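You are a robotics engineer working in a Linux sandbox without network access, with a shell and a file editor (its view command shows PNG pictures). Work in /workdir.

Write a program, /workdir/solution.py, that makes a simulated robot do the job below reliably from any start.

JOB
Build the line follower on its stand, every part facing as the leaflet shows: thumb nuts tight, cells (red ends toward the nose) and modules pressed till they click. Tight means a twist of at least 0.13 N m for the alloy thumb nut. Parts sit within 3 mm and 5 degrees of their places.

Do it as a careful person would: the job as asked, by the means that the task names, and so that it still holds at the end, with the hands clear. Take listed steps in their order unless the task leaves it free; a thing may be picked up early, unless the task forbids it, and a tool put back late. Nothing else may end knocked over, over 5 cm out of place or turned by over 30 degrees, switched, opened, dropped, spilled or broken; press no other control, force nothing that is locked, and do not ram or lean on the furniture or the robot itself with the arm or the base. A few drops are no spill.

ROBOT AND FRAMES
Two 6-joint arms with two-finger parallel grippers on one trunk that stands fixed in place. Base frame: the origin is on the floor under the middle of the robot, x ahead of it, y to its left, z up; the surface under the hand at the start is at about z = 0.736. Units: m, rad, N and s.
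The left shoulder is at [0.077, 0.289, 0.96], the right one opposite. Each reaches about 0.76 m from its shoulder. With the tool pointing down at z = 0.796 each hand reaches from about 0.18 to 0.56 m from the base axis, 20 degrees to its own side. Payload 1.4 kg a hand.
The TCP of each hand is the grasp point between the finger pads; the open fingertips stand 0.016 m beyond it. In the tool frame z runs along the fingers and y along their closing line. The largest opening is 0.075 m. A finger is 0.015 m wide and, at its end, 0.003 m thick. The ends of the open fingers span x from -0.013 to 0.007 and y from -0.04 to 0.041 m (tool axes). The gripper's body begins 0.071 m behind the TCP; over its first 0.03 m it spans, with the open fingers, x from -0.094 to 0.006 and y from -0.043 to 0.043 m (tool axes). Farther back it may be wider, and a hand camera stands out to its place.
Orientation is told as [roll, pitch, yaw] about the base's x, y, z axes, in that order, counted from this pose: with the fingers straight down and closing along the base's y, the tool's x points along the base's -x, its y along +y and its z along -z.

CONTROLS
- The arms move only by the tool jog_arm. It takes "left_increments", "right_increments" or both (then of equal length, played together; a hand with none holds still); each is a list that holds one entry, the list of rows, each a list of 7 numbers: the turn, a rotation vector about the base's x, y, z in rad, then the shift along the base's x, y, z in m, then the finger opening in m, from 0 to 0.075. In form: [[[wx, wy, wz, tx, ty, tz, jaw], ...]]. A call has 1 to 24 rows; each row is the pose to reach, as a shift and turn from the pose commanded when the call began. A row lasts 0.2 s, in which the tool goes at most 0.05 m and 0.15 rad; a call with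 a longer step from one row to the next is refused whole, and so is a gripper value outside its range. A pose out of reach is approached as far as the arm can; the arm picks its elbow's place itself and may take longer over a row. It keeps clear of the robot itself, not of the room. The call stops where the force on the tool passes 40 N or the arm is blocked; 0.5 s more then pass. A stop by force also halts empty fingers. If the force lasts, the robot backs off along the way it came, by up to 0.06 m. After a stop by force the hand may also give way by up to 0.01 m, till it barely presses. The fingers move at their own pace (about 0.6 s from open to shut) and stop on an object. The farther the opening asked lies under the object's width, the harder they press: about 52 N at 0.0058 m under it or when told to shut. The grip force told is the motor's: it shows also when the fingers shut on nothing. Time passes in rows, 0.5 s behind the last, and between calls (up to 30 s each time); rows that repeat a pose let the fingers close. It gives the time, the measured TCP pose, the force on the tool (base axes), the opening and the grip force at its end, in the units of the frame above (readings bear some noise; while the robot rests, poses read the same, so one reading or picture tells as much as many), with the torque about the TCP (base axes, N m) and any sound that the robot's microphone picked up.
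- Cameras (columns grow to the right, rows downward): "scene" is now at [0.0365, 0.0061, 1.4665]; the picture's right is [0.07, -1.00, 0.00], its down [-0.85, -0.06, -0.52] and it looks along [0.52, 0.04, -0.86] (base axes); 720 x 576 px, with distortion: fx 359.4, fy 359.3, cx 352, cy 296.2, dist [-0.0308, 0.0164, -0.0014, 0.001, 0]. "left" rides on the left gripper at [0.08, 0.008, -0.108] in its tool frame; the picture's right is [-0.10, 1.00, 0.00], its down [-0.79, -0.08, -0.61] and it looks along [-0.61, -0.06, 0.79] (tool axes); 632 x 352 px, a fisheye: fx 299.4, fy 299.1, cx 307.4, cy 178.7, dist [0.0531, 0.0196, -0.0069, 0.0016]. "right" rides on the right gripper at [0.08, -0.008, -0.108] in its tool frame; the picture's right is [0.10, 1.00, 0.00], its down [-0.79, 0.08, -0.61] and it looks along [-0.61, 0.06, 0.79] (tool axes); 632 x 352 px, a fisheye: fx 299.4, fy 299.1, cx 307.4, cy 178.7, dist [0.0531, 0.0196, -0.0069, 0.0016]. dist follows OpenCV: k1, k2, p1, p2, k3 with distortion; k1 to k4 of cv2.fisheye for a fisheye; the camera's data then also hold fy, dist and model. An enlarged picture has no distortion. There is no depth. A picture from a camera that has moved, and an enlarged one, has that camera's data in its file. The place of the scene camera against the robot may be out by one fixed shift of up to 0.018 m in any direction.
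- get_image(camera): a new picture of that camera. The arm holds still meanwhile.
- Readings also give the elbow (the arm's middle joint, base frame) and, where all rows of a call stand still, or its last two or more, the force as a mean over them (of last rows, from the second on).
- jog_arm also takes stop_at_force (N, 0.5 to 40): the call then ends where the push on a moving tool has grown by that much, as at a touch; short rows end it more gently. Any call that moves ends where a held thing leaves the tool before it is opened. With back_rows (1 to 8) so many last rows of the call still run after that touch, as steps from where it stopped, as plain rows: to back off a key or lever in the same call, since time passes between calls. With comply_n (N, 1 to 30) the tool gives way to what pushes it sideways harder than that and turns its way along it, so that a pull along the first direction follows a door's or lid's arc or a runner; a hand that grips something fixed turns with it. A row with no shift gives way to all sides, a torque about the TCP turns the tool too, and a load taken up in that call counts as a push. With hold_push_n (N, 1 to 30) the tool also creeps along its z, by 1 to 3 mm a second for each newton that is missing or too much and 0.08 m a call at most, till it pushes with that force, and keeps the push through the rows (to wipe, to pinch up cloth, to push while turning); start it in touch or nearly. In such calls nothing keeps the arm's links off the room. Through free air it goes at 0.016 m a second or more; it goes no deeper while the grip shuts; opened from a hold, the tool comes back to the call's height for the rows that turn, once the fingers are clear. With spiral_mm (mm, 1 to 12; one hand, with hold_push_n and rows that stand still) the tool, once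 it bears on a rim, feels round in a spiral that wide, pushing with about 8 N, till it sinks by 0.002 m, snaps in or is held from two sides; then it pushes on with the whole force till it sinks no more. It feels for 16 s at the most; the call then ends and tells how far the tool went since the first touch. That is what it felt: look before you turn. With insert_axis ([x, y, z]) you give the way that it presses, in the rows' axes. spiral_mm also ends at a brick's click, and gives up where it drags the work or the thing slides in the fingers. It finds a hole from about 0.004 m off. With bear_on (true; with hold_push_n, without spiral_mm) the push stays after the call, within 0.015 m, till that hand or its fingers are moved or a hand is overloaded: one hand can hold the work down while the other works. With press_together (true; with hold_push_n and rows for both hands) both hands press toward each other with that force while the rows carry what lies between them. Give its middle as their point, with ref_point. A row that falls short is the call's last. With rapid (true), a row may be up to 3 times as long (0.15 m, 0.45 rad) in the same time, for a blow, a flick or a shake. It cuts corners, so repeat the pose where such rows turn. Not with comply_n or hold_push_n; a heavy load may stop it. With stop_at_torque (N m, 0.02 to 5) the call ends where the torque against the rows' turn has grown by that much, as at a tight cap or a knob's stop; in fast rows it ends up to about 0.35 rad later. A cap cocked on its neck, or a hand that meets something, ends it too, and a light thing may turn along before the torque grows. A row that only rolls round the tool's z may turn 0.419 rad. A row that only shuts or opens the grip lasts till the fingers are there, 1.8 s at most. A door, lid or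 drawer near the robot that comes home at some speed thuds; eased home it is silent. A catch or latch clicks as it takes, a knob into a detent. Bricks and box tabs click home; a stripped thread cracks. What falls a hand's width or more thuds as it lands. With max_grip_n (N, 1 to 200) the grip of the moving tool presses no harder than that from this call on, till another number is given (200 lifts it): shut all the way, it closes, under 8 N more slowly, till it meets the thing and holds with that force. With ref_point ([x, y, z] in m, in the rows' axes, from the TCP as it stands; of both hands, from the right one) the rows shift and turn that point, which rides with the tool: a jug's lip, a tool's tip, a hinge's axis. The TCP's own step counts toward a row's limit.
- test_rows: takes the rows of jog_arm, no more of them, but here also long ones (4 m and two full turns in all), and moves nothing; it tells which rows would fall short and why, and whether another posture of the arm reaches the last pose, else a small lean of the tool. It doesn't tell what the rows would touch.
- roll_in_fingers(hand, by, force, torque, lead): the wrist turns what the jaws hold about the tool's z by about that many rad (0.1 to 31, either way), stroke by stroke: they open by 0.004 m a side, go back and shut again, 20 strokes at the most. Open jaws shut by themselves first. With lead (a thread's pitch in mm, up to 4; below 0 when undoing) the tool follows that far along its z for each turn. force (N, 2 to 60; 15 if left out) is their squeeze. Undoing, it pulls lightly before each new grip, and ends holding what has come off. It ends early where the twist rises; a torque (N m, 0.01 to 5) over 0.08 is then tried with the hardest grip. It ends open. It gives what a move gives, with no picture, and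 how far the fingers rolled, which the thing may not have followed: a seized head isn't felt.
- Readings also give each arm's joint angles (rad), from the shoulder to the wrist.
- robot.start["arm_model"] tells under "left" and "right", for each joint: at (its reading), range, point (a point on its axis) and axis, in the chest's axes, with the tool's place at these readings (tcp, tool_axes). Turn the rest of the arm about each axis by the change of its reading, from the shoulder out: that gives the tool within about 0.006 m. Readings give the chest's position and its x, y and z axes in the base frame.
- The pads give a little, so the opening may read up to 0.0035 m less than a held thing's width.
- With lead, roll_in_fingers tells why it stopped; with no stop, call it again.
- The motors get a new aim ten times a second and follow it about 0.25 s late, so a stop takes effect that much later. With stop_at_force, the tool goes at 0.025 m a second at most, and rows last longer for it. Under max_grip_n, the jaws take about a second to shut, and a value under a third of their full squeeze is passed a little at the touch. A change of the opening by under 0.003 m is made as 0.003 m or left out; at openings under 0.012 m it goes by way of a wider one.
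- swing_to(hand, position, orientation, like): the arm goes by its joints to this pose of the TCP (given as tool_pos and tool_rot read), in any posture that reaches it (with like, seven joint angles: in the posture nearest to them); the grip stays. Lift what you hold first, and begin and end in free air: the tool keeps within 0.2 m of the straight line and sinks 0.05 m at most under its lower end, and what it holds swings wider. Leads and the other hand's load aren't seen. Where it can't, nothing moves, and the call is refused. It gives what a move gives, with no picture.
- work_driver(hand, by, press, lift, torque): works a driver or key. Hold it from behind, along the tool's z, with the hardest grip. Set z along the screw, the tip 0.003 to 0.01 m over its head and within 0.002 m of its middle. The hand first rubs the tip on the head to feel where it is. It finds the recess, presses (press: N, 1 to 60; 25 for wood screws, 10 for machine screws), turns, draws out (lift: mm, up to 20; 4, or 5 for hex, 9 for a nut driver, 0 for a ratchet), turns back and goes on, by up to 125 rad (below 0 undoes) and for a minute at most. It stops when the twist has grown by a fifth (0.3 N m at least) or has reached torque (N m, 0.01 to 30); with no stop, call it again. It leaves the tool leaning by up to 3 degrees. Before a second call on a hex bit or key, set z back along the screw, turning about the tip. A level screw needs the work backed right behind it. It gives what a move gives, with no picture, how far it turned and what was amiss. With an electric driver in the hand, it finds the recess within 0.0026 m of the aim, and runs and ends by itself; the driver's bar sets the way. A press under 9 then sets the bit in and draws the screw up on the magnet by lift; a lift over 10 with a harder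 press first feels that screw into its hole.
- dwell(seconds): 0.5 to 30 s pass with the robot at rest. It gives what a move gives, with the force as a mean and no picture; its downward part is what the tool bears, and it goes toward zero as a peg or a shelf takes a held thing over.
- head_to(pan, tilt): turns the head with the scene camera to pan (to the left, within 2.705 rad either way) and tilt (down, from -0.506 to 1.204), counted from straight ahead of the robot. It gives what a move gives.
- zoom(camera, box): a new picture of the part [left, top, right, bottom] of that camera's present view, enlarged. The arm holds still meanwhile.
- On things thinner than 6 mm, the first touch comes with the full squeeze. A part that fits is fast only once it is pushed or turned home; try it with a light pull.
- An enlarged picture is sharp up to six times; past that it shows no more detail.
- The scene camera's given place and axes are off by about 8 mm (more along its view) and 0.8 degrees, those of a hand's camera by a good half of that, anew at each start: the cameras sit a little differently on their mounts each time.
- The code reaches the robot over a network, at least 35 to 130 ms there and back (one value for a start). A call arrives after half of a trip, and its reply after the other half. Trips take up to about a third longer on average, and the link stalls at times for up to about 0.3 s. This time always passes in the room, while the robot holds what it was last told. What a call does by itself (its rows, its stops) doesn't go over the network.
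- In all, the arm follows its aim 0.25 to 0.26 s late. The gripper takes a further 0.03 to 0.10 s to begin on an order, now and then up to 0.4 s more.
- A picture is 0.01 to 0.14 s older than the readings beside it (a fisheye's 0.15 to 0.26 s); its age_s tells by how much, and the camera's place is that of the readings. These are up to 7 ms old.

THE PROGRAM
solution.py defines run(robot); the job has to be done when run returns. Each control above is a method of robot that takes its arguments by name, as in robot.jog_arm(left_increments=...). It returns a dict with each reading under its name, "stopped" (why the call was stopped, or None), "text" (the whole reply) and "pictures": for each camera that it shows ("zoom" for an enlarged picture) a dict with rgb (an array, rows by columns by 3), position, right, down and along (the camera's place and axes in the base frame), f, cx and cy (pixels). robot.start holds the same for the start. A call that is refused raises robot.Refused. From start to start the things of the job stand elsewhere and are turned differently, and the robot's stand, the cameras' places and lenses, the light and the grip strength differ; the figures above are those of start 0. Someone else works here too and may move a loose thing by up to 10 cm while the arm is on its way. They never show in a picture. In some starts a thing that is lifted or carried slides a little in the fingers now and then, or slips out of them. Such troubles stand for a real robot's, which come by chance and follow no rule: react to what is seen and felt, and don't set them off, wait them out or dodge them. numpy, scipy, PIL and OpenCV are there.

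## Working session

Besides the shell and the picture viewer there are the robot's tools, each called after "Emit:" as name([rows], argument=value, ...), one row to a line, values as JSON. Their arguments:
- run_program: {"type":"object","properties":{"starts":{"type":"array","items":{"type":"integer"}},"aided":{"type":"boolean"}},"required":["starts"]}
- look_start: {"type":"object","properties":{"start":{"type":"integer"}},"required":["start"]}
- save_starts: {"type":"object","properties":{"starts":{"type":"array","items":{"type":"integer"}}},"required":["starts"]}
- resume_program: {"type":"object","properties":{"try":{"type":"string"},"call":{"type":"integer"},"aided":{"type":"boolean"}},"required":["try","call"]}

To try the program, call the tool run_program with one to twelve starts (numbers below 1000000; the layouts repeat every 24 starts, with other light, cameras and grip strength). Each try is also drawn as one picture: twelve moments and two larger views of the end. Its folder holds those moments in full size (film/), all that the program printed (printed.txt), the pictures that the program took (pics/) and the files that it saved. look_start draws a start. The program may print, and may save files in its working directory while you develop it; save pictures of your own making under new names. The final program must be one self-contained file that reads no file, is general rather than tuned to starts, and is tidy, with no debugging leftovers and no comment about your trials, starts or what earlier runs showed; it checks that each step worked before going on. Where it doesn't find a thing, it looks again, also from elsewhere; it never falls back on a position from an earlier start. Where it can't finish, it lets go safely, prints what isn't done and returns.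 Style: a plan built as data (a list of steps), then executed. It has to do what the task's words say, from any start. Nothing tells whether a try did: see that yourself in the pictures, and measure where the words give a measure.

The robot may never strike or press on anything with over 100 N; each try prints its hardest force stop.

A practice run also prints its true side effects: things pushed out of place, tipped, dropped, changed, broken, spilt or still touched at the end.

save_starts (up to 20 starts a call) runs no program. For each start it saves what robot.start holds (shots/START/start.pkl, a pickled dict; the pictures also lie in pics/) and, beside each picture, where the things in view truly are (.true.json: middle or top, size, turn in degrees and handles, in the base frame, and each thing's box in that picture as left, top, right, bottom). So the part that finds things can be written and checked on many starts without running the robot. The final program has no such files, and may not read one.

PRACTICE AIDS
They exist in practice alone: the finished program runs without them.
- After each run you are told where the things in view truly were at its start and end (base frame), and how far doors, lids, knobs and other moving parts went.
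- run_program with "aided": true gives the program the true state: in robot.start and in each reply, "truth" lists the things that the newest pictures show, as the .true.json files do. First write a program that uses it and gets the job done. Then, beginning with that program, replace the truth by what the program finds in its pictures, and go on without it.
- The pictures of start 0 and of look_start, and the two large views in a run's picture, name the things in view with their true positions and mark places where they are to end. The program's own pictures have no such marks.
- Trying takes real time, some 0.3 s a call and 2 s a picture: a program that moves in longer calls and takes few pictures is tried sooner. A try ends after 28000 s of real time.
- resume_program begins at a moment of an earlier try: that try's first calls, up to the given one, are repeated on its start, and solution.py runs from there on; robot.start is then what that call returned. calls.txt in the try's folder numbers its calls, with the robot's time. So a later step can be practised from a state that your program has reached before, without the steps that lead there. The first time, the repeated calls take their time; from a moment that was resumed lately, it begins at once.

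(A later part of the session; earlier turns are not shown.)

```bash
cd /workdir; ls dev dev/src; wc dev/src/*; ls runs | tail -5
```

```text
dev:
L
M
an4.py
an5.py
an6.py
ba.py
build.py
cal9.pkl
d_patch.py
e1.py
e2.py
e3.py
e4.py
e5.py
e6.py
e7.py
ed.py
flex.py
fr1.py
grip7.pkl
grip7b.pkl
harness.py
jl.py
k1.py
k2.py
k3.py
k4.py
k5.py
k6.py
kin0.py
lags.py
lib.py
mont.py
ortho0.py
ortho1.py
par.json
pk.py
pm.py
poses9.pkl
poses9b.pkl
poses9w.pkl
r1.py
src
sv.py
t1.py
t2.py
t3.py
t4.py
t5.py
t6.py
t7.py
t8.py
t9.py
truth.py
u1.py
u2.py
u3.py
u4.py
u5.py
u6.py
u7.py
u8.py
x1.py
x2.py
x3.py
x4.py
x_base.py
y0.py
y1.py
y2.py
y3.py
y4.py
y5.py
y6.py
z1.py
z2.py
z3.py

dev/src:
a_math.py
b_solid.py
c_kit.py
d_vision.py
e_arm.py
f_eye.py
g_room.py
g_sight.py
h_world.py
i_search.py
j_grips.py
k_handle.py
l_fit.py
m_nut.py
n_plan.py
   118    432   3213 dev/src/a_math.py
    80    510   3822 dev/src/b_solid.py
   194   1375   9479 dev/src/c_kit.py
   275   1735  14156 dev/src/d_vision.py
   332   1917  15669 dev/src/e_arm.py
   163    938   8475 dev/src/f_eye.py
   101    701   5461 dev/src/g_room.py
   209   1405  11454 dev/src/g_sight.py
   156    954   8484 dev/src/h_world.py
   113    722   5886 dev/src/i_search.py
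   200   1505  11841 dev/src/j_grips.py
   124    734   6058 dev/src/k_handle.py
   117    739   5599 dev/src/l_fit.py
    91    506   4739 dev/src/m_nut.py
    99    544   4281 dev/src/n_plan.py
  2372  14717 118617 total
019_start9
020_start12
021_start12
022_start12
023_start12
```

```bash
cd /workdir/dev; ./L 023 200 | tail -70; grep PARTS ../runs/022*/log.txt | tail -2
```

```text
[93 163s] === STEP 2 clamp bar
[93 163s] start clamp bar 2.04 left width 18.0 34.0 along [0. 0.34 -0.94] tip [0. -28.77 2.19] 1
[94 167s] travel left 15 to [-396.5 -55.08 61.47] miss [-0.06 0.29 0.39 -2.5 -0.84 2.25] None
[95 167s] look 0.57 223 [-0.39 -0.53 -0.05 -1.7 0.28 0.24]
[96 167s] study [-394. -20. 15.] [('clam', 1, 1235, 1032, 0.82), ('clam', 1, 1235, 1032, 0.82)]
[96 167s] found off by [-1.01 -0.64 -0.22 -0.42 -0.48 1.69]
[97 170s] at grip [0.17 0.1 0.15 -1.4 0.72 1.22]
[98 171s] nudge [0. 3.02 0. 2.91 4.68 0.] [0. -1.09 3.52 -2.17 3.77 0.]
[99 172s] nudge [0. 2.54 0. 0. 0. -2.34] [0. 0.47 -1.18 1.65 0. -7.11]
[100 173s] nudge [0. 2.59 0. 0. 0. 4.24] [0. 4.25 -0.34 0.01 0. 0.12]
[100 173s] settled [0.01 -0.34 0.47 0.11 -0.16 -0.58] [-0.34 -1.17 2.]
[101 174s] gripped 16.8 of 18.0 43.9
[103 175s] look 0.5 89 [-0.38 0.06 0.01 0.45 0.13 0.6]
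[103 175s] held 0.79 [-0.43 -0.19 0.06 0.05 0.21 0.09]
[103 175s] stop 0.19 True [114. 0. 51.8] tilt 0.0 along [0.01 0.34 -0.94] 34.0
[104 179s] travel left 15 to [113.9 -37.69 94.53] miss [-0.47 0.55 0.11 -0.21 -3.42 -3.73] None
[105 179s] look 0.8 739 [-0.33 0. -0.09 -0.47 1.8 -0.17]
[105 179s] held 0.75 [0.34 -0.02 -0.16 0.05 0.03 -0.02]
[107 182s] nudge [0. -4.63 0. 0. 7.68 9.42] [0. -9.46 0.47 -2.55 9.17 11.15]
[108 184s] nudge [0. 4.41 0. 2.81 0. 2.3] [0. -0.03 12.5 0.86 0.88 4.26]
[109 184s] nudge [0. 0. 0. -9.9 -2.5 -8.46] [0. -0.29 0.38 -5.71 -4.09 -10.7]
[110 185s] nudge [0. 0. 0. -4.32 0. -6.58] [0. 0.3 -0.57 0.81 -1.1 -8.68]
[111 185s] look 0.76 475 [-0.05 0.01 -0.06 0.13 -0.12 -0.24]
[111 185s] held 0.75 [-0.21 0.06 0.1 -0.07 -0.01 0.06]
[111 185s] line up [0.1 0.02 -0.32 0.71 0.53 1.42] [0.07 0.01 -0.21 0.95 0.49 1.19]
[112 188s] dipped [-0.12 0.1 0.34 -0.43 0.19 10.13] gate 17.2 [0.28 0.57 0.7]
[113 189s] nudge [0. 4.66 0. -6.76 0. -4.15] [0. 8.22 2.84 -7.69 1.62 -3.97]
[114 190s] nudge [0. -5.29 0. 0. 0. -1.7] [0. -4.09 -3.05 2.13 -1.58 -3.43]
[115 190s] look 0.73 526 [-0.08 -0.05 -0.08 0.03 -0. -0.21]
[115 190s] held 0.81 [-0.09 0. 0.05 0.01 -0. -0.02]
[115 190s] line up [0.07 0.1 -0.59 -0.11 -0.5 -0.44] [0.05 0.07 -0.4 -0.04 -0.49 -0.37]
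[116 192s] dipped [-0.48 0.27 0.6 -0.57 -0.19 -0.21] gate 6 [3.75 3.05 5.28]
[116 192s] down [-0.48 0.27 0.6 -0.57 -0.19 -0.21] [3.75 3.05 5.28]
[119 194s] look 0.68 603 [0.08 -0.02 0.08 -0.18 0.08 0.19]
[119 194s] located clamp bar 0.65 [-0.12 -0.25 0.5 -0.33 0.9 -0.6]
[119 194s] TRUTH clamp [113.6 -0.9 52.5] y1 t0 chass [-0.4 -0.1 37.5] y0 t0
[119 194s] done 2 31 s 26 calls
[119 194s] === STEP 3 nut on the clamp bar
[119 194s] start thumb nut 1.33 left width 17.8 33.8 along [-0.04 0.17 -0.98] tip [-0.48 1.79 2.75] 1
[120 200s] travel left 17 to [230.12 -164.44 33.67] miss [-0.5 0.25 0.8 -1.52 -0.55 -2.99] None
[121 200s] look 0.43 59 [0. 0. 0. 0. 0. 0.]
[122 200s] study [231.45 -162.98 -5.84] [('thum', 89, -72, 187, 0.06), ('thum', 0, -133, 269, 0.09), ('thum', 89, -72, 187, 0.06), ('thum', 89, -78, 209, 0.04)]
[122 200s] TROUBLE 3 the thumb nut is no longer where it was
[38 95s] PARTS line [176. -75.   7.] thum [311. -26.   6.] thum [ 231. -163.   -6.] rang [425. -72.   8.] cont [ 401. -141.    3.] driv [398.  18.   9.] buzz [336.  14.   9.] line [371. 105.   7.] thum [22. 96.  6.] cell [-195.  119.    9.] cell [-491.  -34.   -3.]
```

```bash
cd /workdir/dev; cat src/a_math.py src/b_solid.py src/c_kit.py src/d_vision.py
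```

```text
import itertools
import time
from dataclasses import dataclass, field
from functools import cache, partial

import cv2
import numpy as np
from scipy.spatial import ConvexHull
from scipy.spatial.transform import Rotation

MM = 0.001
DEG = np.pi / 180
UP = np.array([0.0, 0, 1])


# ----------------------------------------------------------------------------
# Rigid motions
# ----------------------------------------------------------------------------

def rot_axis(axis, angle):
    """Turns about one of the coordinate axes; the angle may be an array."""
    i, k = (axis + 1) % 3, (axis + 2) % 3
    R = np.zeros(np.shape(angle) + (3, 3))
    R[..., axis, axis] = 1
    R[..., i, i] = R[..., k, k] = np.cos(angle)
    R[..., k, i], R[..., i, k] = np.sin(angle), -np.sin(angle)
    return R


rot_x, rot_y, rot_z = (partial(rot_axis, axis) for axis in range(3))


def rot(vector):
    return cv2.Rodrigues(np.array(vector, float))[0]


def rot_vector(R):
    return Rotation.from_matrix(R).as_rotvec()


def rot_between(a, b):
    """The smallest turn that takes direction a to direction b."""
    a, b = unit(a), unit(b)
    axis = np.cross(a, b)
    if norm(axis) < 1e-9:
        axis = np.cross(a, np.eye(3)[np.argmin(np.abs(a))])
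    return rot(unit(axis) * np.arccos(np.clip(a @ b, -1, 1)))


def norm(v):
    return float(np.linalg.norm(v))


def unit(v):
    return np.asarray(v, float) / norm(v)


def frame(R=np.eye(3), p=(0, 0, 0)):
    T = np.zeros(np.broadcast_shapes(np.shape(R)[:-2], np.shape(p)[:-1]) + (4, 4))
    T[..., :3, :3], T[..., :3, 3], T[..., 3, 3] = R, p, 1
    return T


def shift(x=0.0, y=0.0, z=0.0):
    return frame(p=(x, y, z))


def inverse(T):
    R = np.swapaxes(T[..., :3, :3], -1, -2)
    return frame(R, -(R @ T[..., :3, 3:])[..., 0])


def apply(T, points):
    """Points (n, 3) or one point under a motion, or points under each of several motions."""
    points = np.asarray(points)
    offset = T[..., :3, 3] if points.ndim == 1 else T[..., None, :3, 3]
    return points @ np.swapaxes(T[..., :3, :3], -1, -2) + offset


def turn_about(R, pivot):
    return frame(R, pivot - R @ pivot)


def motion(twist, pivot):
    """The motion that turns about a pivot by twist[:3] and shifts by twist[3:]."""
    return shift(*twist[3:]) @ turn_about(rot(twist[:3]), pivot)


def twist_of(T, pivot):
    return np.r_[rot_vector(T[:3, :3]), apply(T, pivot) - pivot]


def difference(A, B):
    """The turn and the shift, in the outer axes, that take pose B to pose A."""
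    turn = A[..., :3, :3] @ np.swapaxes(B[..., :3, :3], -1, -2)
    return np.concatenate([rot_vector(turn), A[..., :3, 3] - B[..., :3, 3]], axis=-1)


def moved(T, twist):
    return frame(rot(twist[:3]) @ T[:3, :3], T[:3, 3] + twist[3:])


def between(A, B, share):
    return moved(A, share * difference(B, A))


def carry_twist(old, new):
    """The matrix that restates a twist about one pivot as a twist about another."""
    M = np.eye(6)
    M[3:, :3] = np.cross(np.eye(3), new - old).T
    return M


def stiffness(turn, move):
    """Inverse covariance of a pose from the spreads of its turn and its shift."""
    return np.diag(1 / np.r_[np.broadcast_to(turn, 3), np.broadcast_to(move, 3)] ** 2)


# ----------------------------------------------------------------------------
# Solids made of convex pieces (given in mm)
# ----------------------------------------------------------------------------

COLOURS = {
    "wood": (170, 130, 92), "table": (128, 132, 136), "grey": (104, 107, 114),
    "black": (46, 46, 48), "red": (200, 48, 52), "pink": (240, 100, 100),
    "brass": (200, 150, 40), "steel": (195, 195, 198), "cream": (220, 208, 195),
    "white": (232, 226, 218), "purple": (108, 55, 165), "green": (55, 145, 60),
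    "orange": (222, 98, 42), "blue": (38, 76, 160), "teal": (42, 150, 132),
    "yellow": (205, 155, 25), "bore": (70, 62, 55), "finger": (52, 48, 46), "maroon": (80, 18, 20),
}


@dataclass
class Piece:
    """A convex prism: two rings of corners."""
    corners: np.ndarray
    colour: str
    round: bool = False
    edges: bool = True


def prism(axis, outline, low, high, colour, taper=1.0, **options):
    outline = np.asarray(outline, float)
    middle = outline.mean(0)
    rings = [np.c_[outline, np.full(len(outline), low)],
             np.c_[middle + taper * (outline - middle), np.full(len(outline), high)]]
    order = {"x": [2, 0, 1], "y": [0, 2, 1], "z": [0, 1, 2]}[axis]
    return Piece(np.vstack(rings)[:, order] * MM, colour, **options)


def block(x, y, width, depth, low, high, colour, **options):
    outline = [(x + i * width / 2, y + j * depth / 2) for i, j in ((-1, -1), (1, -1), (1, 1), (-1, 1))]
    return prism("z", outline, low, high, colour, **options)


def rod(axis, a, b, radius, low, high, colour, sides=24, phase=0.0, **options):
    """A cylinder, or with up to six sides a bar, whose axis passes through (a, b)."""
    angles = phase + np.arange(sides) * 2 * np.pi / sides
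    if sides > 6:
        radius /= np.cos(np.pi / sides) ** (2 / 3)
    outline = np.c_[a + radius * np.cos(angles), b + radius * np.sin(angles)]
    return prism(axis, outline, low, high, colour, round=sides > 6, **options)


class Solid:
    """The faces and edges of a list of pieces, laid out for drawing."""

    def __init__(self, pieces):
        self.pieces = pieces
        corners, planes, edges, self.corner_at, self.plane_at = [], [], [], [0], [0]
        for piece in pieces:
            c, n = piece.corners, len(piece.corners) // 2
            first, face = self.corner_at[-1], self.plane_at[-1]
            i = np.arange(n)
            k = (i + 1) % n
            cap = np.cross(c[n // 3] - c[0], c[2 * n // 3] - c[0])
            normals = np.vstack([np.cross(c[k] - c[i], c[i + n] - c[i]), cap, cap])
            normals /= np.linalg.norm(normals, axis=1)[:, None]
            on_face = np.vstack([c[i], c[0], c[n]])
            normals *= np.sign(np.sum(normals * (on_face - c.mean(0)), axis=1))[:, None]
            planes.append(np.c_[normals, np.sum(normals * on_face, axis=1)])
            corners.append(c)
            if piece.edges:
                same = np.zeros(n, int)
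                edges += [np.c_[first + i, first + k, face + i, face + n + same, same],
                          np.c_[first + n + i, first + n + k, face + i, face + n + 1 + same, same],
                          np.c_[first + k, first + n + k, face + i, face + k, same + piece.round]]
            self.corner_at.append(first + 2 * n)
            self.plane_at.append(face + n + 2)
        self.corners, self.planes = np.vstack(corners), np.vstack(planes)
        self.edges = np.vstack(edges) if edges else np.zeros((0, 5), int)
        counts = np.diff(self.plane_at)
        self.face_colour = np.repeat([COLOURS[p.colour] for p in pieces], counts, axis=0).astype(float)
        self.face_shiny = np.repeat([p.colour == "steel" for p in pieces], counts)
        self.low, self.high = self.corners.min(0), self.corners.max(0)
        self.middle = (self.low + self.high) / 2


# ----------------------------------------------------------------------------
# The kit (mm). The board's frame has its origin under the middle of the chassis,
# x toward the tail, y away from the robot and z up from the board's top.
# ----------------------------------------------------------------------------

BOARD_LOW, BOARD_HIGH = np.array([-428.5, -129.8]) * MM, np.array([430.7, 359.2]) * MM
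TABLE = -12 * MM
PLATE = 24
DECK_TOP = 57
SOCKET_BASE = 2.5
SOCKETS = {"line sensor": (11, 18), "range sensor": (11, 24), "buzzer": (11, 13),
           "driver": (15.2, 20), "controller": (15.2, 38)}
SIDES = (-1, 1)


def over_board(points):
    return np.all((points[..., :2] > BOARD_LOW) & (points[..., :2] < BOARD_HIGH), axis=-1)


def socket(kind, x, y, z):
    spacing, length = SOCKETS[kind]
    rows = [block(x + side * spacing / 2, y, 2.54, length, z, z + SOCKET_BASE, "black") for side in SIDES]
    return rows + [block(x, y, spacing - 3.7, 0.7 * length, z, z + 6, "black")]


def stud(x, low, high):
    return [rod("z", x, 0, 2.5, low, high - 0.8, "steel", sides=12),
            rod("z", x, 0, 2.5, high - 0.8, high, "white", sides=12, taper=0.68)]


def chassis():
    z = PLATE
    pieces = [block(-98, 0, 72, 92, z - 4, z, "grey"), block(16, 0, 156, 72, z - 4, z, "grey"),
              block(114, 0, 40, 119.6, z - 4, z, "grey"), *socket("range sensor", -78.1, 0, z), *stud(114, z, 66)]
    for x in (-48, 72):
        pieces += [rod("z", x, 0, 6.55, z, 54, "brass", sides=6, phase=np.pi / 6), *stud(x, 54, 68)]
    for side in SIDES:
        y = 17.5 * side
        pieces += [*socket("line sensor", -114.1, 29 * side, z),
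                   block(-22.6, y, 2.9, 15.8, z, z + 16.9, "red"), block(46.6, y, 2.9, 15.8, z, z + 16.9, "black"),
                   block(12, y, 50, 8, z, z + 1.9, "black"),
                   block(-32.3, y + 0.8, 8, 1.85, z, z + 0.2, "pink"), block(-32.3, y + 0.8, 1.85, 8, z, z + 0.2, "pink"),
                   block(114, 6.35 * side, 33.8, 2.4, z, z + 12.3, "grey"),
                   block(114, 60.9 * side, 33.8, 1.9, z, z + 7.5, "grey")]
        for other in SIDES:
            pieces += [block(x, y + 11.1 * other, 5.8, 2.8, z, z + 11.9, "black") for x in (-12, 36)]
            pieces += [block(114 + 15 * other, 34 * side, 3.9, 43.9, z, z + 14.3, "grey"),
                       block(114 + 11.25 * other, 4.3 * side, 3.3, 6.3, z, z + 30.8, "grey")]
    return pieces


def leaflet():
    foot = np.array([157.5, 5.3])
    up, back = np.array([0.497, 0.868]) * 283, np.array([0.868, -0.497]) * 2
    return prism("x", [foot, foot + back, foot + back + up, foot + up], -209.2, 211, "white")


def bench():
    """The board with all that is fixed to it."""
    middle, size = (BOARD_LOW + BOARD_HIGH) / 2 / MM, (BOARD_HIGH - BOARD_LOW) / MM
    pieces = [block(*middle, *size, -12, 0, "wood"), block(0, 7, 1260, 785, -40, -12, "table", edges=False),
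              leaflet(), block(1, -114, 120, 16, 0, 0.3, "white"),
              block(-72, 0, 76, 80, 0, PLATE - 4, "cream"), block(98, 0, 64, 80, 0, PLATE - 4, "cream")]
    for side in SIDES:
        pieces += [block(x, 39.8 * side, 17.4, 6.4, 0, 27.8, "cream") for x in (-52.9, 84.7)]
        pieces.append(block(-394, -20 + 22 * side, 32, 7.8, 0, 12, "wood"))
        pieces += [block(x + 15.7 * side, 24.8, 6.6, 43, 0, 26.7, "cream") for x in (-317.1, -217.1)]
        pieces += [block(x, -70 + 11.1 * side, 6, 2.8, 0, 6.2, "cream") for x in (-338.5, -298.5, -228.5, -188.5)]
    return pieces + [block(x, 24.8, 31, 43, 0, 20, "cream") for x in (-317.1, -217.1)]


def drive_unit():
    """Its origin is on the axis at the motor's inner end; the wheel lies toward -y."""
    return [rod("y", 0, 0, 12.3, -4.5, 0, "black"), rod("y", 0, 0, 12.3, -30.4, -4.5, "white"),
            rod("y", 0, 0, 12.3, -50.6, -30.4, "yellow"), rod("y", 0, 0, 2, -57.5, -50.6, "steel", sides=8, edges=False),
            rod("y", 0, 0, 30.05, -61.5, -57.5, "black", sides=36, taper=0.962),
            rod("y", 0, 0, 30.05, -61.5, -65.5, "black", sides=36, taper=0.962),
            rod("y", 0, 0, 25, -65.52, -57.48, "yellow", sides=36)]


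def clamp_bar():
    return [block(0, 0, 18, 84, 0, 6, "red"), rod("z", 0, 0, 3.3, -0.02, 6.02, "maroon", sides=16)]


def thumb_nut():
    return [rod("z", 0, 0, 8.75, 3, 12, "steel"), rod("z", 0, 0, 5.55, 0, 3, "steel"),
            rod("z", 0, 0, 2.75, -0.02, 12.02, "bore", sides=16)]


def cell():
    return [rod("x", 0, 0, 9, -24, 32.5, "green"), rod("x", 0, 0, 9, -31.5, -24, "red"),
            rod("x", 0, 0, 3.15, -33, -31.5, "steel", sides=12)]


def deck():
    return [block(0, 0, 148, 58, 0, 3, "white"),
            *[rod("z", 60 * side, 0, 3.2, -0.02, 3.02, "bore", sides=16) for side in SIDES],
            *socket("buzzer", -31, 0, 3), *socket("driver", -2, 0, 3), *socket("controller", 29, 0, 3),
            prism("z", [(-71.2, -20.8), (-62, -26.8), (-62, -14.8)], 3, 3.05, "red"),
            block(-55.5, -20.8, 13, 4.8, 3, 3.05, "red")]


def module(kind, width, length, colour):
    """A circuit board, 8.5 to 10.1 mm high, on two socket strips."""
    spacing, strip = SOCKETS[kind]
    return [block(0, 0, width, length, 8.5, 10.1, colour),
            *[block(side * spacing / 2, 0, 2.54, strip, 0, 8.5, "black") for side in SIDES]]


def line_sensor():
    return [*module("line sensor", 16, 24, "purple"), block(0, 0, 7, 9, 10.1, 14.1, "black"),
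            *[block(0, 8.6 * side, 5, 2, 10.1, 11.3, "white") for side in SIDES]]


def controller():
    return [*module("controller", 18, 45, "blue"), block(0, 3.1, 8.6, 8.6, 10.1, 11.1, "black"),
            block(0, 14.4, 4, 3, 10.1, 12.1, "white"), block(0, -19.5, 8, 8, 10.1, 13.6, "steel")]


def driver():
    return [*module("driver", 20, 28, "red"), block(0, -4, 8, 7, 10.1, 11.2, "black"),
            block(0, 9.1, 16, 7, 10.1, 18, "green")]


def buzzer():
    return [*module("buzzer", 16, 16, "orange"), rod("z", 0, 0, 6, 10.1, 18.1, "black"),
            rod("z", 0, 0, 1, 18.1, 18.2, "white", sides=8)]


def range_sensor():
    return [*module("range sensor", 16, 28, "teal"), block(3.9, 0, 1.6, 45, 10.1, 30.9, "teal"),
            *[rod("x", 13 * side, 20.5, 8, -8.2, 3.1, "steel") for side in SIDES]]


SOLIDS = {"drive unit": Solid(drive_unit()), "clamp bar": Solid(clamp_bar()), "thumb nut": Solid(thumb_nut()),
          "cell": Solid(cell()), "deck": Solid(deck()), "buzzer": Solid(buzzer()), "driver": Solid(driver()),
          "controller": Solid(controller()), "range sensor": Solid(range_sensor()), "line sensor": Solid(line_sensor())}
BENCH, CHASSIS = Solid(bench()), Solid(chassis())

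# The parts that wait on rests of the bench, and where the rests hold them.
RESTS = [("drive unit", shift(-0.2171, 0.0504, 0.0325)), ("drive unit", shift(-0.3171, 0.0504, 0.0325)),
         ("clamp bar", shift(-0.394, -0.020, 0.012)), ("deck", shift(0.2712, 0.065, 0.012))]


LOOSE = ["cell"] * 2 + ["thumb nut"] * 3 + ["line sensor"] * 2 + ["buzzer", "driver", "controller", "range sensor"]
WEIGHTS = {"drive unit": 0.7, "cell": 0.45, "deck": 0.35}


def spins(axis, count):
    return frame(rot_axis(axis, np.arange(count) * 2 * np.pi / count))


# The motions that leave a part looking and working the same.
SYMMETRIES = {kind: spins(2, 1) for kind in SOLIDS} | {
    "thumb nut": spins(2, 24), "cell": spins(0, 36), "drive unit": spins(1, 36),
    "line sensor": spins(2, 2), "buzzer": spins(2, 2),
    "clamp bar": np.vstack([spins(2, 2), spins(2, 2) @ frame(rot_y(np.pi), (0, 0, 0.006))])}


@cache
def stances(kind):
    """The turns in which a part can lie on a flat top, each with whether it lies there firmly."""
    solid = SOLIDS[kind]
    masses = [ConvexHull(piece.corners).volume for piece in solid.pieces]
    corners = solid.corners - np.average([piece.corners.mean(0) for piece in solid.pieces], axis=0, weights=masses)
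    around = rot_z(np.arange(24) * np.pi / 12)
    slack = (0.12 if len(SYMMETRIES[kind]) > 4 else 0.01) * MM
< truncated lines 366-378 >
...= [(16, -4.5, 3, 0.5, 2.3), (14.7, -6, 6.2, -0.05, 2.75), (-12, -28, 6.2, 0.45, 7.55),
          (-26.3, -40, 6.4, 1.5, 13.35), (-47.7, -62.7, 6.6, 2.8, 22.1), (-53.8, -86, 6.6, 3.75, 24.8),
          (-62.8, -93.6, 6.6, 5, 24.6)]


def gripper(opening):
    """The fingers and the body of a hand; only the front of the fingers has edges to be fitted."""
    def ring(side, z, x0, x1, y0, y1):
        return [(x, side * (y + opening / MM / 2), z) for x, y in ((x0, y0), (x1, y0), (x1, y1), (x0, y1))]
    return Solid([Piece(np.array(ring(side, *a) + ring(side, *b)) * MM, "finger", edges=b[0] > -50)
                  for side in SIDES for a, b in zip(FINGER, FINGER[1:])]
                 + [block(-45, 0, 96, 96, -100, -58, "finger", edges=False),
                    block(-44, 0, 62, 62, -200, -100, "finger", edges=False)])


# ----------------------------------------------------------------------------
# Fitting solids to pictures
# ----------------------------------------------------------------------------

TONE_MIX = np.array([[1 / 3, 1 / 3, 1 / 3], [1.1, -1.1, 0], [0.45, 0.45, -0.9]], np.float32)


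def tones(light, level):
    """Log brightness and two hues: steps in these do not depend on the light's strength or cast."""
    return 0.5 * np.log(light.astype(np.float32) + np.float32(0.3 * level) ** 2) @ TONE_MIX.T


class View:
    """A distortion-free picture, with its camera's pose in the frame of the board."""

    def __init__(self, picture, pose):
        self.rgb = np.ascontiguousarray(picture["rgb"])
        self.f = float(picture["f"])
        self.centre = np.array([picture["cx"], picture["cy"]], float) - 0.5
        self.size = np.array(self.rgb.shape[1::-1])
        self.pose, self.oriented = pose, False
        self.level = float(self.rgb.mean()) + 5
        self._smooth = {}

    def smooth(self, sigma):
        """The blurred picture in linear light."""
        if sigma not in self._smooth:
            self._smooth[sigma] = cv2.GaussianBlur(self.rgb.astype(np.float32) ** 2, (0, 0), sigma)
        return self._smooth[sigma]

    def pixels(self, local):
        return self.f * local[..., :2] / np.maximum(local[..., 2:], 1e-4) + self.centre

    def project(self, points):
        return self.pixels(apply(inverse(self.pose), points))

    def rays(self, pixels):
        return np.c_[(pixels - self.centre) / self.f, np.ones(len(pixels))]

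    def on_level(self, pixels, height):
        """Where the rays through these pixels meet a level plane."""
        rays = self.rays(np.atleast_2d(pixels)) @ self.pose[:3, :3].T
        reach = (height - self.pose[2, 3]) / np.minimum(rays[:, 2], -1e-3)
        return self.pose[:3, 3] + rays * reach[:, None]

    def inside(self, pixels, border=0):
        return np.all((pixels >= border) & (pixels <= self.size - 1 - border), axis=-1)


def shifted(bodies, T):
    return [(solid, T @ pose) for solid, pose in bodies]


def trace(view, bodies, pixels):
    """Depth, expected colour and index of the nearest of the (solid, pose) bodies at these pixels."""
    rays = view.rays(pixels)
    depth = np.full(len(rays), 9.0)
    colour = np.tile(np.array(COLOURS["table"], float), (len(rays), 1))
    rise, shiny, owner = np.ones(len(rays)), np.zeros(len(rays), bool), np.full(len(rays), -1)
    if not len(rays):
        return depth, colour, owner
    u, v = pixels.T.copy()
    for index, (solid, pose) in enumerate(bodies):
        to_camera = inverse(view.pose) @ pose
        local = apply(to_camera, solid.corners)
        starts = solid.corner_at[:-1]
        at = view.pixels(local)
        low, high = np.minimum.reduceat(at, starts), np.maximum.reduceat(at, starts)
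        shown = (np.maximum.reduceat(local[:, 2], starts) > 0) & np.all(
            (high >= pixels.min(0)) & (low <= pixels.max(0)), axis=1)
        normals = solid.planes[:, :3] @ to_camera[:3, :3].T
        offsets = solid.planes[:, 3] + normals @ to_camera[:3, 3]
        upward = solid.planes[:, :3] @ pose[2, :3]
        for k in np.flatnonzero(shown):
            near = np.flatnonzero((u >= low[k, 0]) & (u <= high[k, 0]) & (v >= low[k, 1]) & (v <= high[k, 1]))
            if not len(near):
                continue
            faces = slice(solid.plane_at[k], solid.plane_at[k + 1])
            slope = normals[faces] @ rays[near].T + 1e-12
            reach = offsets[faces, None] / slope
            entries = np.where(slope < 0, reach, -np.inf)
            entry = entries.max(0)
            hit = (entry < np.where(slope > 0, reach, np.inf).min(0)) & (entry > 0) & (entry < depth[near])
            face = entries[:, hit].argmax(0) + faces.start
            near = near[hit]
            depth[near], owner[near] = entry[hit], index
            colour[near], rise[near], shiny[near] = solid.face_colour[face], upward[face], solid.face_shiny[face]
    shade = 0.58 + 0.42 * np.clip(rise, -0.4, 1)
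    mirror = shiny & (rise < 0.3)
    if mirror.any():
        spot = apply(view.pose, rays[mirror] * depth[mirror, None])
        on_board = over_board(spot)[:, None]
        colour[mirror] = np.where(on_board, COLOURS["wood"], COLOURS["table"])
        shade[mirror] = 0.72
    return depth, colour * shade[:, None], owner


@dataclass
class Outline:
    """Points on the edges that a camera should see, with the step of tone expected across each."""
    points: np.ndarray
    pixels: np.ndarray
    normals: np.ndarray
    steps: np.ndarray
    weights: np.ndarray
    body: np.ndarray
    ends: np.ndarray
    shares: np.ndarray


def outline(view, bodies, others, spacing):
    rows = []
    for index, (solid, pose) in enumerate(bodies):
        to_camera = inverse(view.pose) @ pose
        local = apply(to_camera, solid.corners)
        front = solid.planes[:, :3] @ inverse(to_camera)[:3, 3] > solid.planes[:, 3]
        a, b, left, right, soft = solid.edges.T
        keep = np.where(soft, front[left] != front[right], front[left] | front[right])
        a, b = a[keep], b[keep]
        start, along = local[a], local[b] - local[a]
        first, last = np.zeros(len(a)), np.ones(len(a))
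        lo, hi = -view.centre / view.f, (view.size - view.centre) / view.f
        for bound in ([1, 0, -lo[0]], [-1, 0, hi[0]], [0, 1, -lo[1]], [0, -1, hi[1]]):
            value, slope = start @ bound, along @ bound + 1e-15
            first = np.where(slope > 0, np.maximum(first, -value / slope), first)
            last = np.where(slope < 0, np.minimum(last, -value / slope), last)
        line = view.pixels(start + last[:, None] * along) - view.pixels(start + first[:, None] * along)
        length = np.linalg.norm(line, axis=1) * (last > first)
        count = np.where(length > 0.25 * spacing, np.ceil(length / spacing), 0).astype(int)
        edge = np.repeat(np.arange(len(a)), count)
        place = (np.arange(len(edge)) - (np.cumsum(count) - count)[edge] + 0.5) / count[edge]
        share = first[edge] + place * (last - first)[edge]
        rows.append(np.c_[start[edge] + share[:, None] * along[edge],
                          line[edge, ::-1] * [-1, 1] / length[edge, None],
                          length[edge] / count[edge] / spacing, np.full(len(edge), index),
                          a[edge], b[edge], share])
    rows = np.vstack(rows)
    pixels, normals, z = view.pixels(rows[:, :3]), rows[:, 3:5], rows[:, 2]
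    probes = np.vstack([pixels + offset * normals for offset in (-1.0, 1.0, -3.5, 3.5)])
    depth, colour, owner = (x.reshape(4, len(rows), *x.shape[1:]) for x in trace(view, bodies + others, probes))
    slack = 0.4 * MM + 6 * z / view.f
    own = (np.abs(depth[:2] - z) < slack) & (owner[:2] == rows[:, 6])
    tone = tones(colour ** 2, 110)
    steps = tone[1] - tone[0]
    size = np.linalg.norm(steps, axis=1)
    rival = np.maximum(*(np.sum(beside * steps, axis=1) for beside in (tone[0] - tone[2], tone[3] - tone[1])))
    keep = (own.any(0) & np.all(depth[:2] > z - slack, axis=0) & view.inside(pixels, 4)
            & (size > 0.1) & (rival < 0.8 * size ** 2))
    crease = own.all(0) & (np.ptp(colour[0] / colour[1], axis=1) < 0.01)
    weights = (rows[:, 5] * np.clip(size / 0.5, 0.3, 1) * np.where(crease, 0.6, 1))[keep]
    rows, steps = rows[keep], steps[keep]
    return Outline(apply(view.pose, rows[:, :3]), pixels[keep], normals[keep], steps, weights,
                   rows[:, 6].astype(int), rows[:, 7:9].astype(int), rows[:, 9])


def edges_near(view, line, reach):
    """For each outline point the best few edges across it: their offsets (px) and their likeness."""
    stride = max(1, int(reach // 7))
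    offsets = np.arange(-int(reach / stride) - 2, int(reach / stride) + 3) * float(stride)
    image = view.smooth(0.8 * stride)
    across = line.pixels[:, None] + offsets[None, :, None] * line.normals[:, None]
    along = 1.5 * stride * line.normals[:, None, ::-1] * [1, -1]
    profile = sum(cv2.remap(image, (across + k * along).astype(np.float32), None, cv2.INTER_LINEAR,
                            borderMode=cv2.BORDER_REPLICATE) for k in (-1, 0, 1)) / 3
    slope = profile[:, 2:] - profile[:, :-2]
    level = 2 * (profile[:, 2:-2] + np.float32(0.3 * view.level) ** 2)
    size = np.linalg.norm(line.steps, axis=1)[:, None]
    toward = ((line.steps / size) @ TONE_MIX).astype(np.float32)[:, None] / level
    left, mid, right = (np.sum(part * toward, axis=2) for part in (slope[:, :-2], slope[:, 1:-1], slope[:, 2:]))
    against = np.sqrt(np.maximum(np.sum(((slope[:, 1:-1] / level) @ TONE_MIX.T) ** 2, axis=2) - mid ** 2, 0))
    likeness = np.clip((mid - 0.5 * against - 0.015) / (0.05 + 0.25 * np.minimum(size, 1)), 0, 1)
    likeness *= (mid >= left) & (mid > right)
    places = offsets[2:-2] + stride * 0.5 * (left - right) / np.minimum(left - 2 * mid + right, -1e-9)
    best = np.argsort(-likeness * (1 + 0.05 * mid), axis=1)[:, :4]
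    return np.clip(np.take_along_axis(places, best, 1), -99, 99), np.take_along_axis(likeness, best, 1)


def sensitivity(view, points, normals, pivot):
    """How outline points move along their normals (px) with a twist of their body about a pivot."""
    local = apply(inverse(view.pose), points)
    gradient = np.c_[normals, -np.sum(normals * local[:, :2], axis=1) / local[:, 2]] * (view.f / local[:, 2:])
    gradient = gradient @ view.pose[:3, :3].T
    return np.c_[np.cross(points - pivot, gradient), gradient]


def pick_edges(offsets, likeness, travelled, width):
    misses = offsets - travelled[:, None]
    worth = likeness / (1 + (misses / width) ** 2) ** 2
    best = worth.argmax(1)[:, None]
    return np.take_along_axis(misses, best, 1)[:, 0], np.take_along_axis(worth, best, 1)[:, 0]


@dataclass
class Fit:
    motion: np.ndarray
    certainty: np.ndarray
    match: float
    support: float

    @property
    def worth(self):
        """The length of outline that was found, less a share of what was not."""
        return self.support * (1.4 - 0.4 / max(self.match, 0.05))


def fit_edges(views, bodies, others, pivot, prior, reaches=(12, 5, 3), start=None, spacing=6):
    """The rigid motion of the bodies that lays their edges on those of the pictures.

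    The prior is the inverse covariance of that motion as a twist about the pivot.
    """
    total = np.eye(4) if start is None else start
    result = Fit(total, prior, 0.0, 0.0)
    for reach in reaches:
        placed = shifted(bodies, total)
        seen = []
        for view in views:
            line = outline(view, placed, others, spacing * (1.5 if reach > 8 else 1))
            if len(line.points):
                seen.append((view, line, *edges_near(view, line, reach), apply(inverse(total), line.points)))
        if not seen:
            break
        for width in np.geomspace(0.7 * reach, max(0.2 * reach, 0.9), 5):
            normal, pull, found, expected = prior.copy(), -prior @ twist_of(total, pivot), 0.0, 0.0
            here = apply(total, pivot)
            for view, line, offsets, likeness, original in seen:
                points = apply(total, original)
                travelled = np.sum((view.project(points) - line.pixels) * line.normals, axis=1)
                misses, worth = pick_edges(offsets, likeness, travelled, width)
                rows = sensitivity(view, points, line.normals, here)
                weights = line.weights * worth / max(width, 1.0) ** 2
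                normal += rows.T @ (rows * weights[:, None])
                pull += rows.T @ (weights * misses)
                found += line.weights @ np.minimum(1.5 * pick_edges(offsets, likeness, travelled, 2.5)[1], 1)
                expected += line.weights.sum()
            total = motion(np.linalg.solve(normal, pull), here) @ total
            result = Fit(total, normal, found / expected, found)
    return result


def slopes(image):
    """Softly clipped gradients of a picture of tones, six channels."""
    both = np.dstack([cv2.Sobel(image, cv2.CV_32F, 1, 0), cv2.Sobel(image, cv2.CV_32F, 0, 1)]) / 4
    return both / (np.sqrt(np.sum(both ** 2, axis=2, keepdims=True)) + 0.12)


def search_shift(view, bodies, others, reach, rolls=(0.0,), scale=4, count=1):
    """The best few turns of the scene about the camera that lay an outline on the picture."""
    line = outline(view, bodies, others, 1.5 * scale)
    if not len(line.points):
        return []
    small = cv2.resize(view.smooth(0.4 * scale), None, fx=1 / scale, fy=1 / scale, interpolation=cv2.INTER_AREA)
    margin = int(reach / scale) + 1
    field_ = np.pad(slopes(tones(small, view.level)), ((margin + 20,) * 2, (margin + 20,) * 2, (0, 0)))
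    middle = np.average(line.pixels, axis=0, weights=line.weights)
    steps = line.steps * (line.weights / np.linalg.norm(line.steps, axis=1))[:, None]
    found = []
    for roll in rolls:
        spin = rot_z(roll)[:2, :2]
        at = np.round(((line.pixels - middle) @ spin.T + middle + 0.5) / scale - 0.5).astype(int)
        at = np.clip(at, -20, np.array(small.shape[1::-1]) + 19)
        normals = line.normals @ spin.T
        low, size = at.min(0), np.ptp(at, axis=0) + 1
        stencil = np.zeros((size[1], size[0], 6), np.float32)
        np.add.at(stencil, (at[:, 1] - low[1], at[:, 0] - low[0]), np.c_[steps * normals[:, :1], steps * normals[:, 1:]])
        window = field_[low[1] + 20:low[1] + 20 + size[1] + 2 * margin, low[0] + 20:low[0] + 20 + size[0] + 2 * margin]
        score = sum(cv2.matchTemplate(np.ascontiguousarray(window[..., k:k + 3]),
                                      np.ascontiguousarray(stencil[..., k:k + 3]), cv2.TM_CCORR) for k in (0, 3))
        peaks = np.argwhere(score == cv2.dilate(score, np.ones((5, 5))))
        for row, column in peaks[np.argsort(-score[tuple(peaks.T)])[:count]]:
            old, new = view.rays(np.array([middle, middle + scale * (np.array([column, row]) - margin)]))
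            turn = frame(rot_between(old, new) @ rot(unit(old) * roll))
            found.append((score[row, column] / line.weights.sum(), view.pose @ turn @ inverse(view.pose)))
    return sorted(found, key=lambda item: -item[0])[:count]
```

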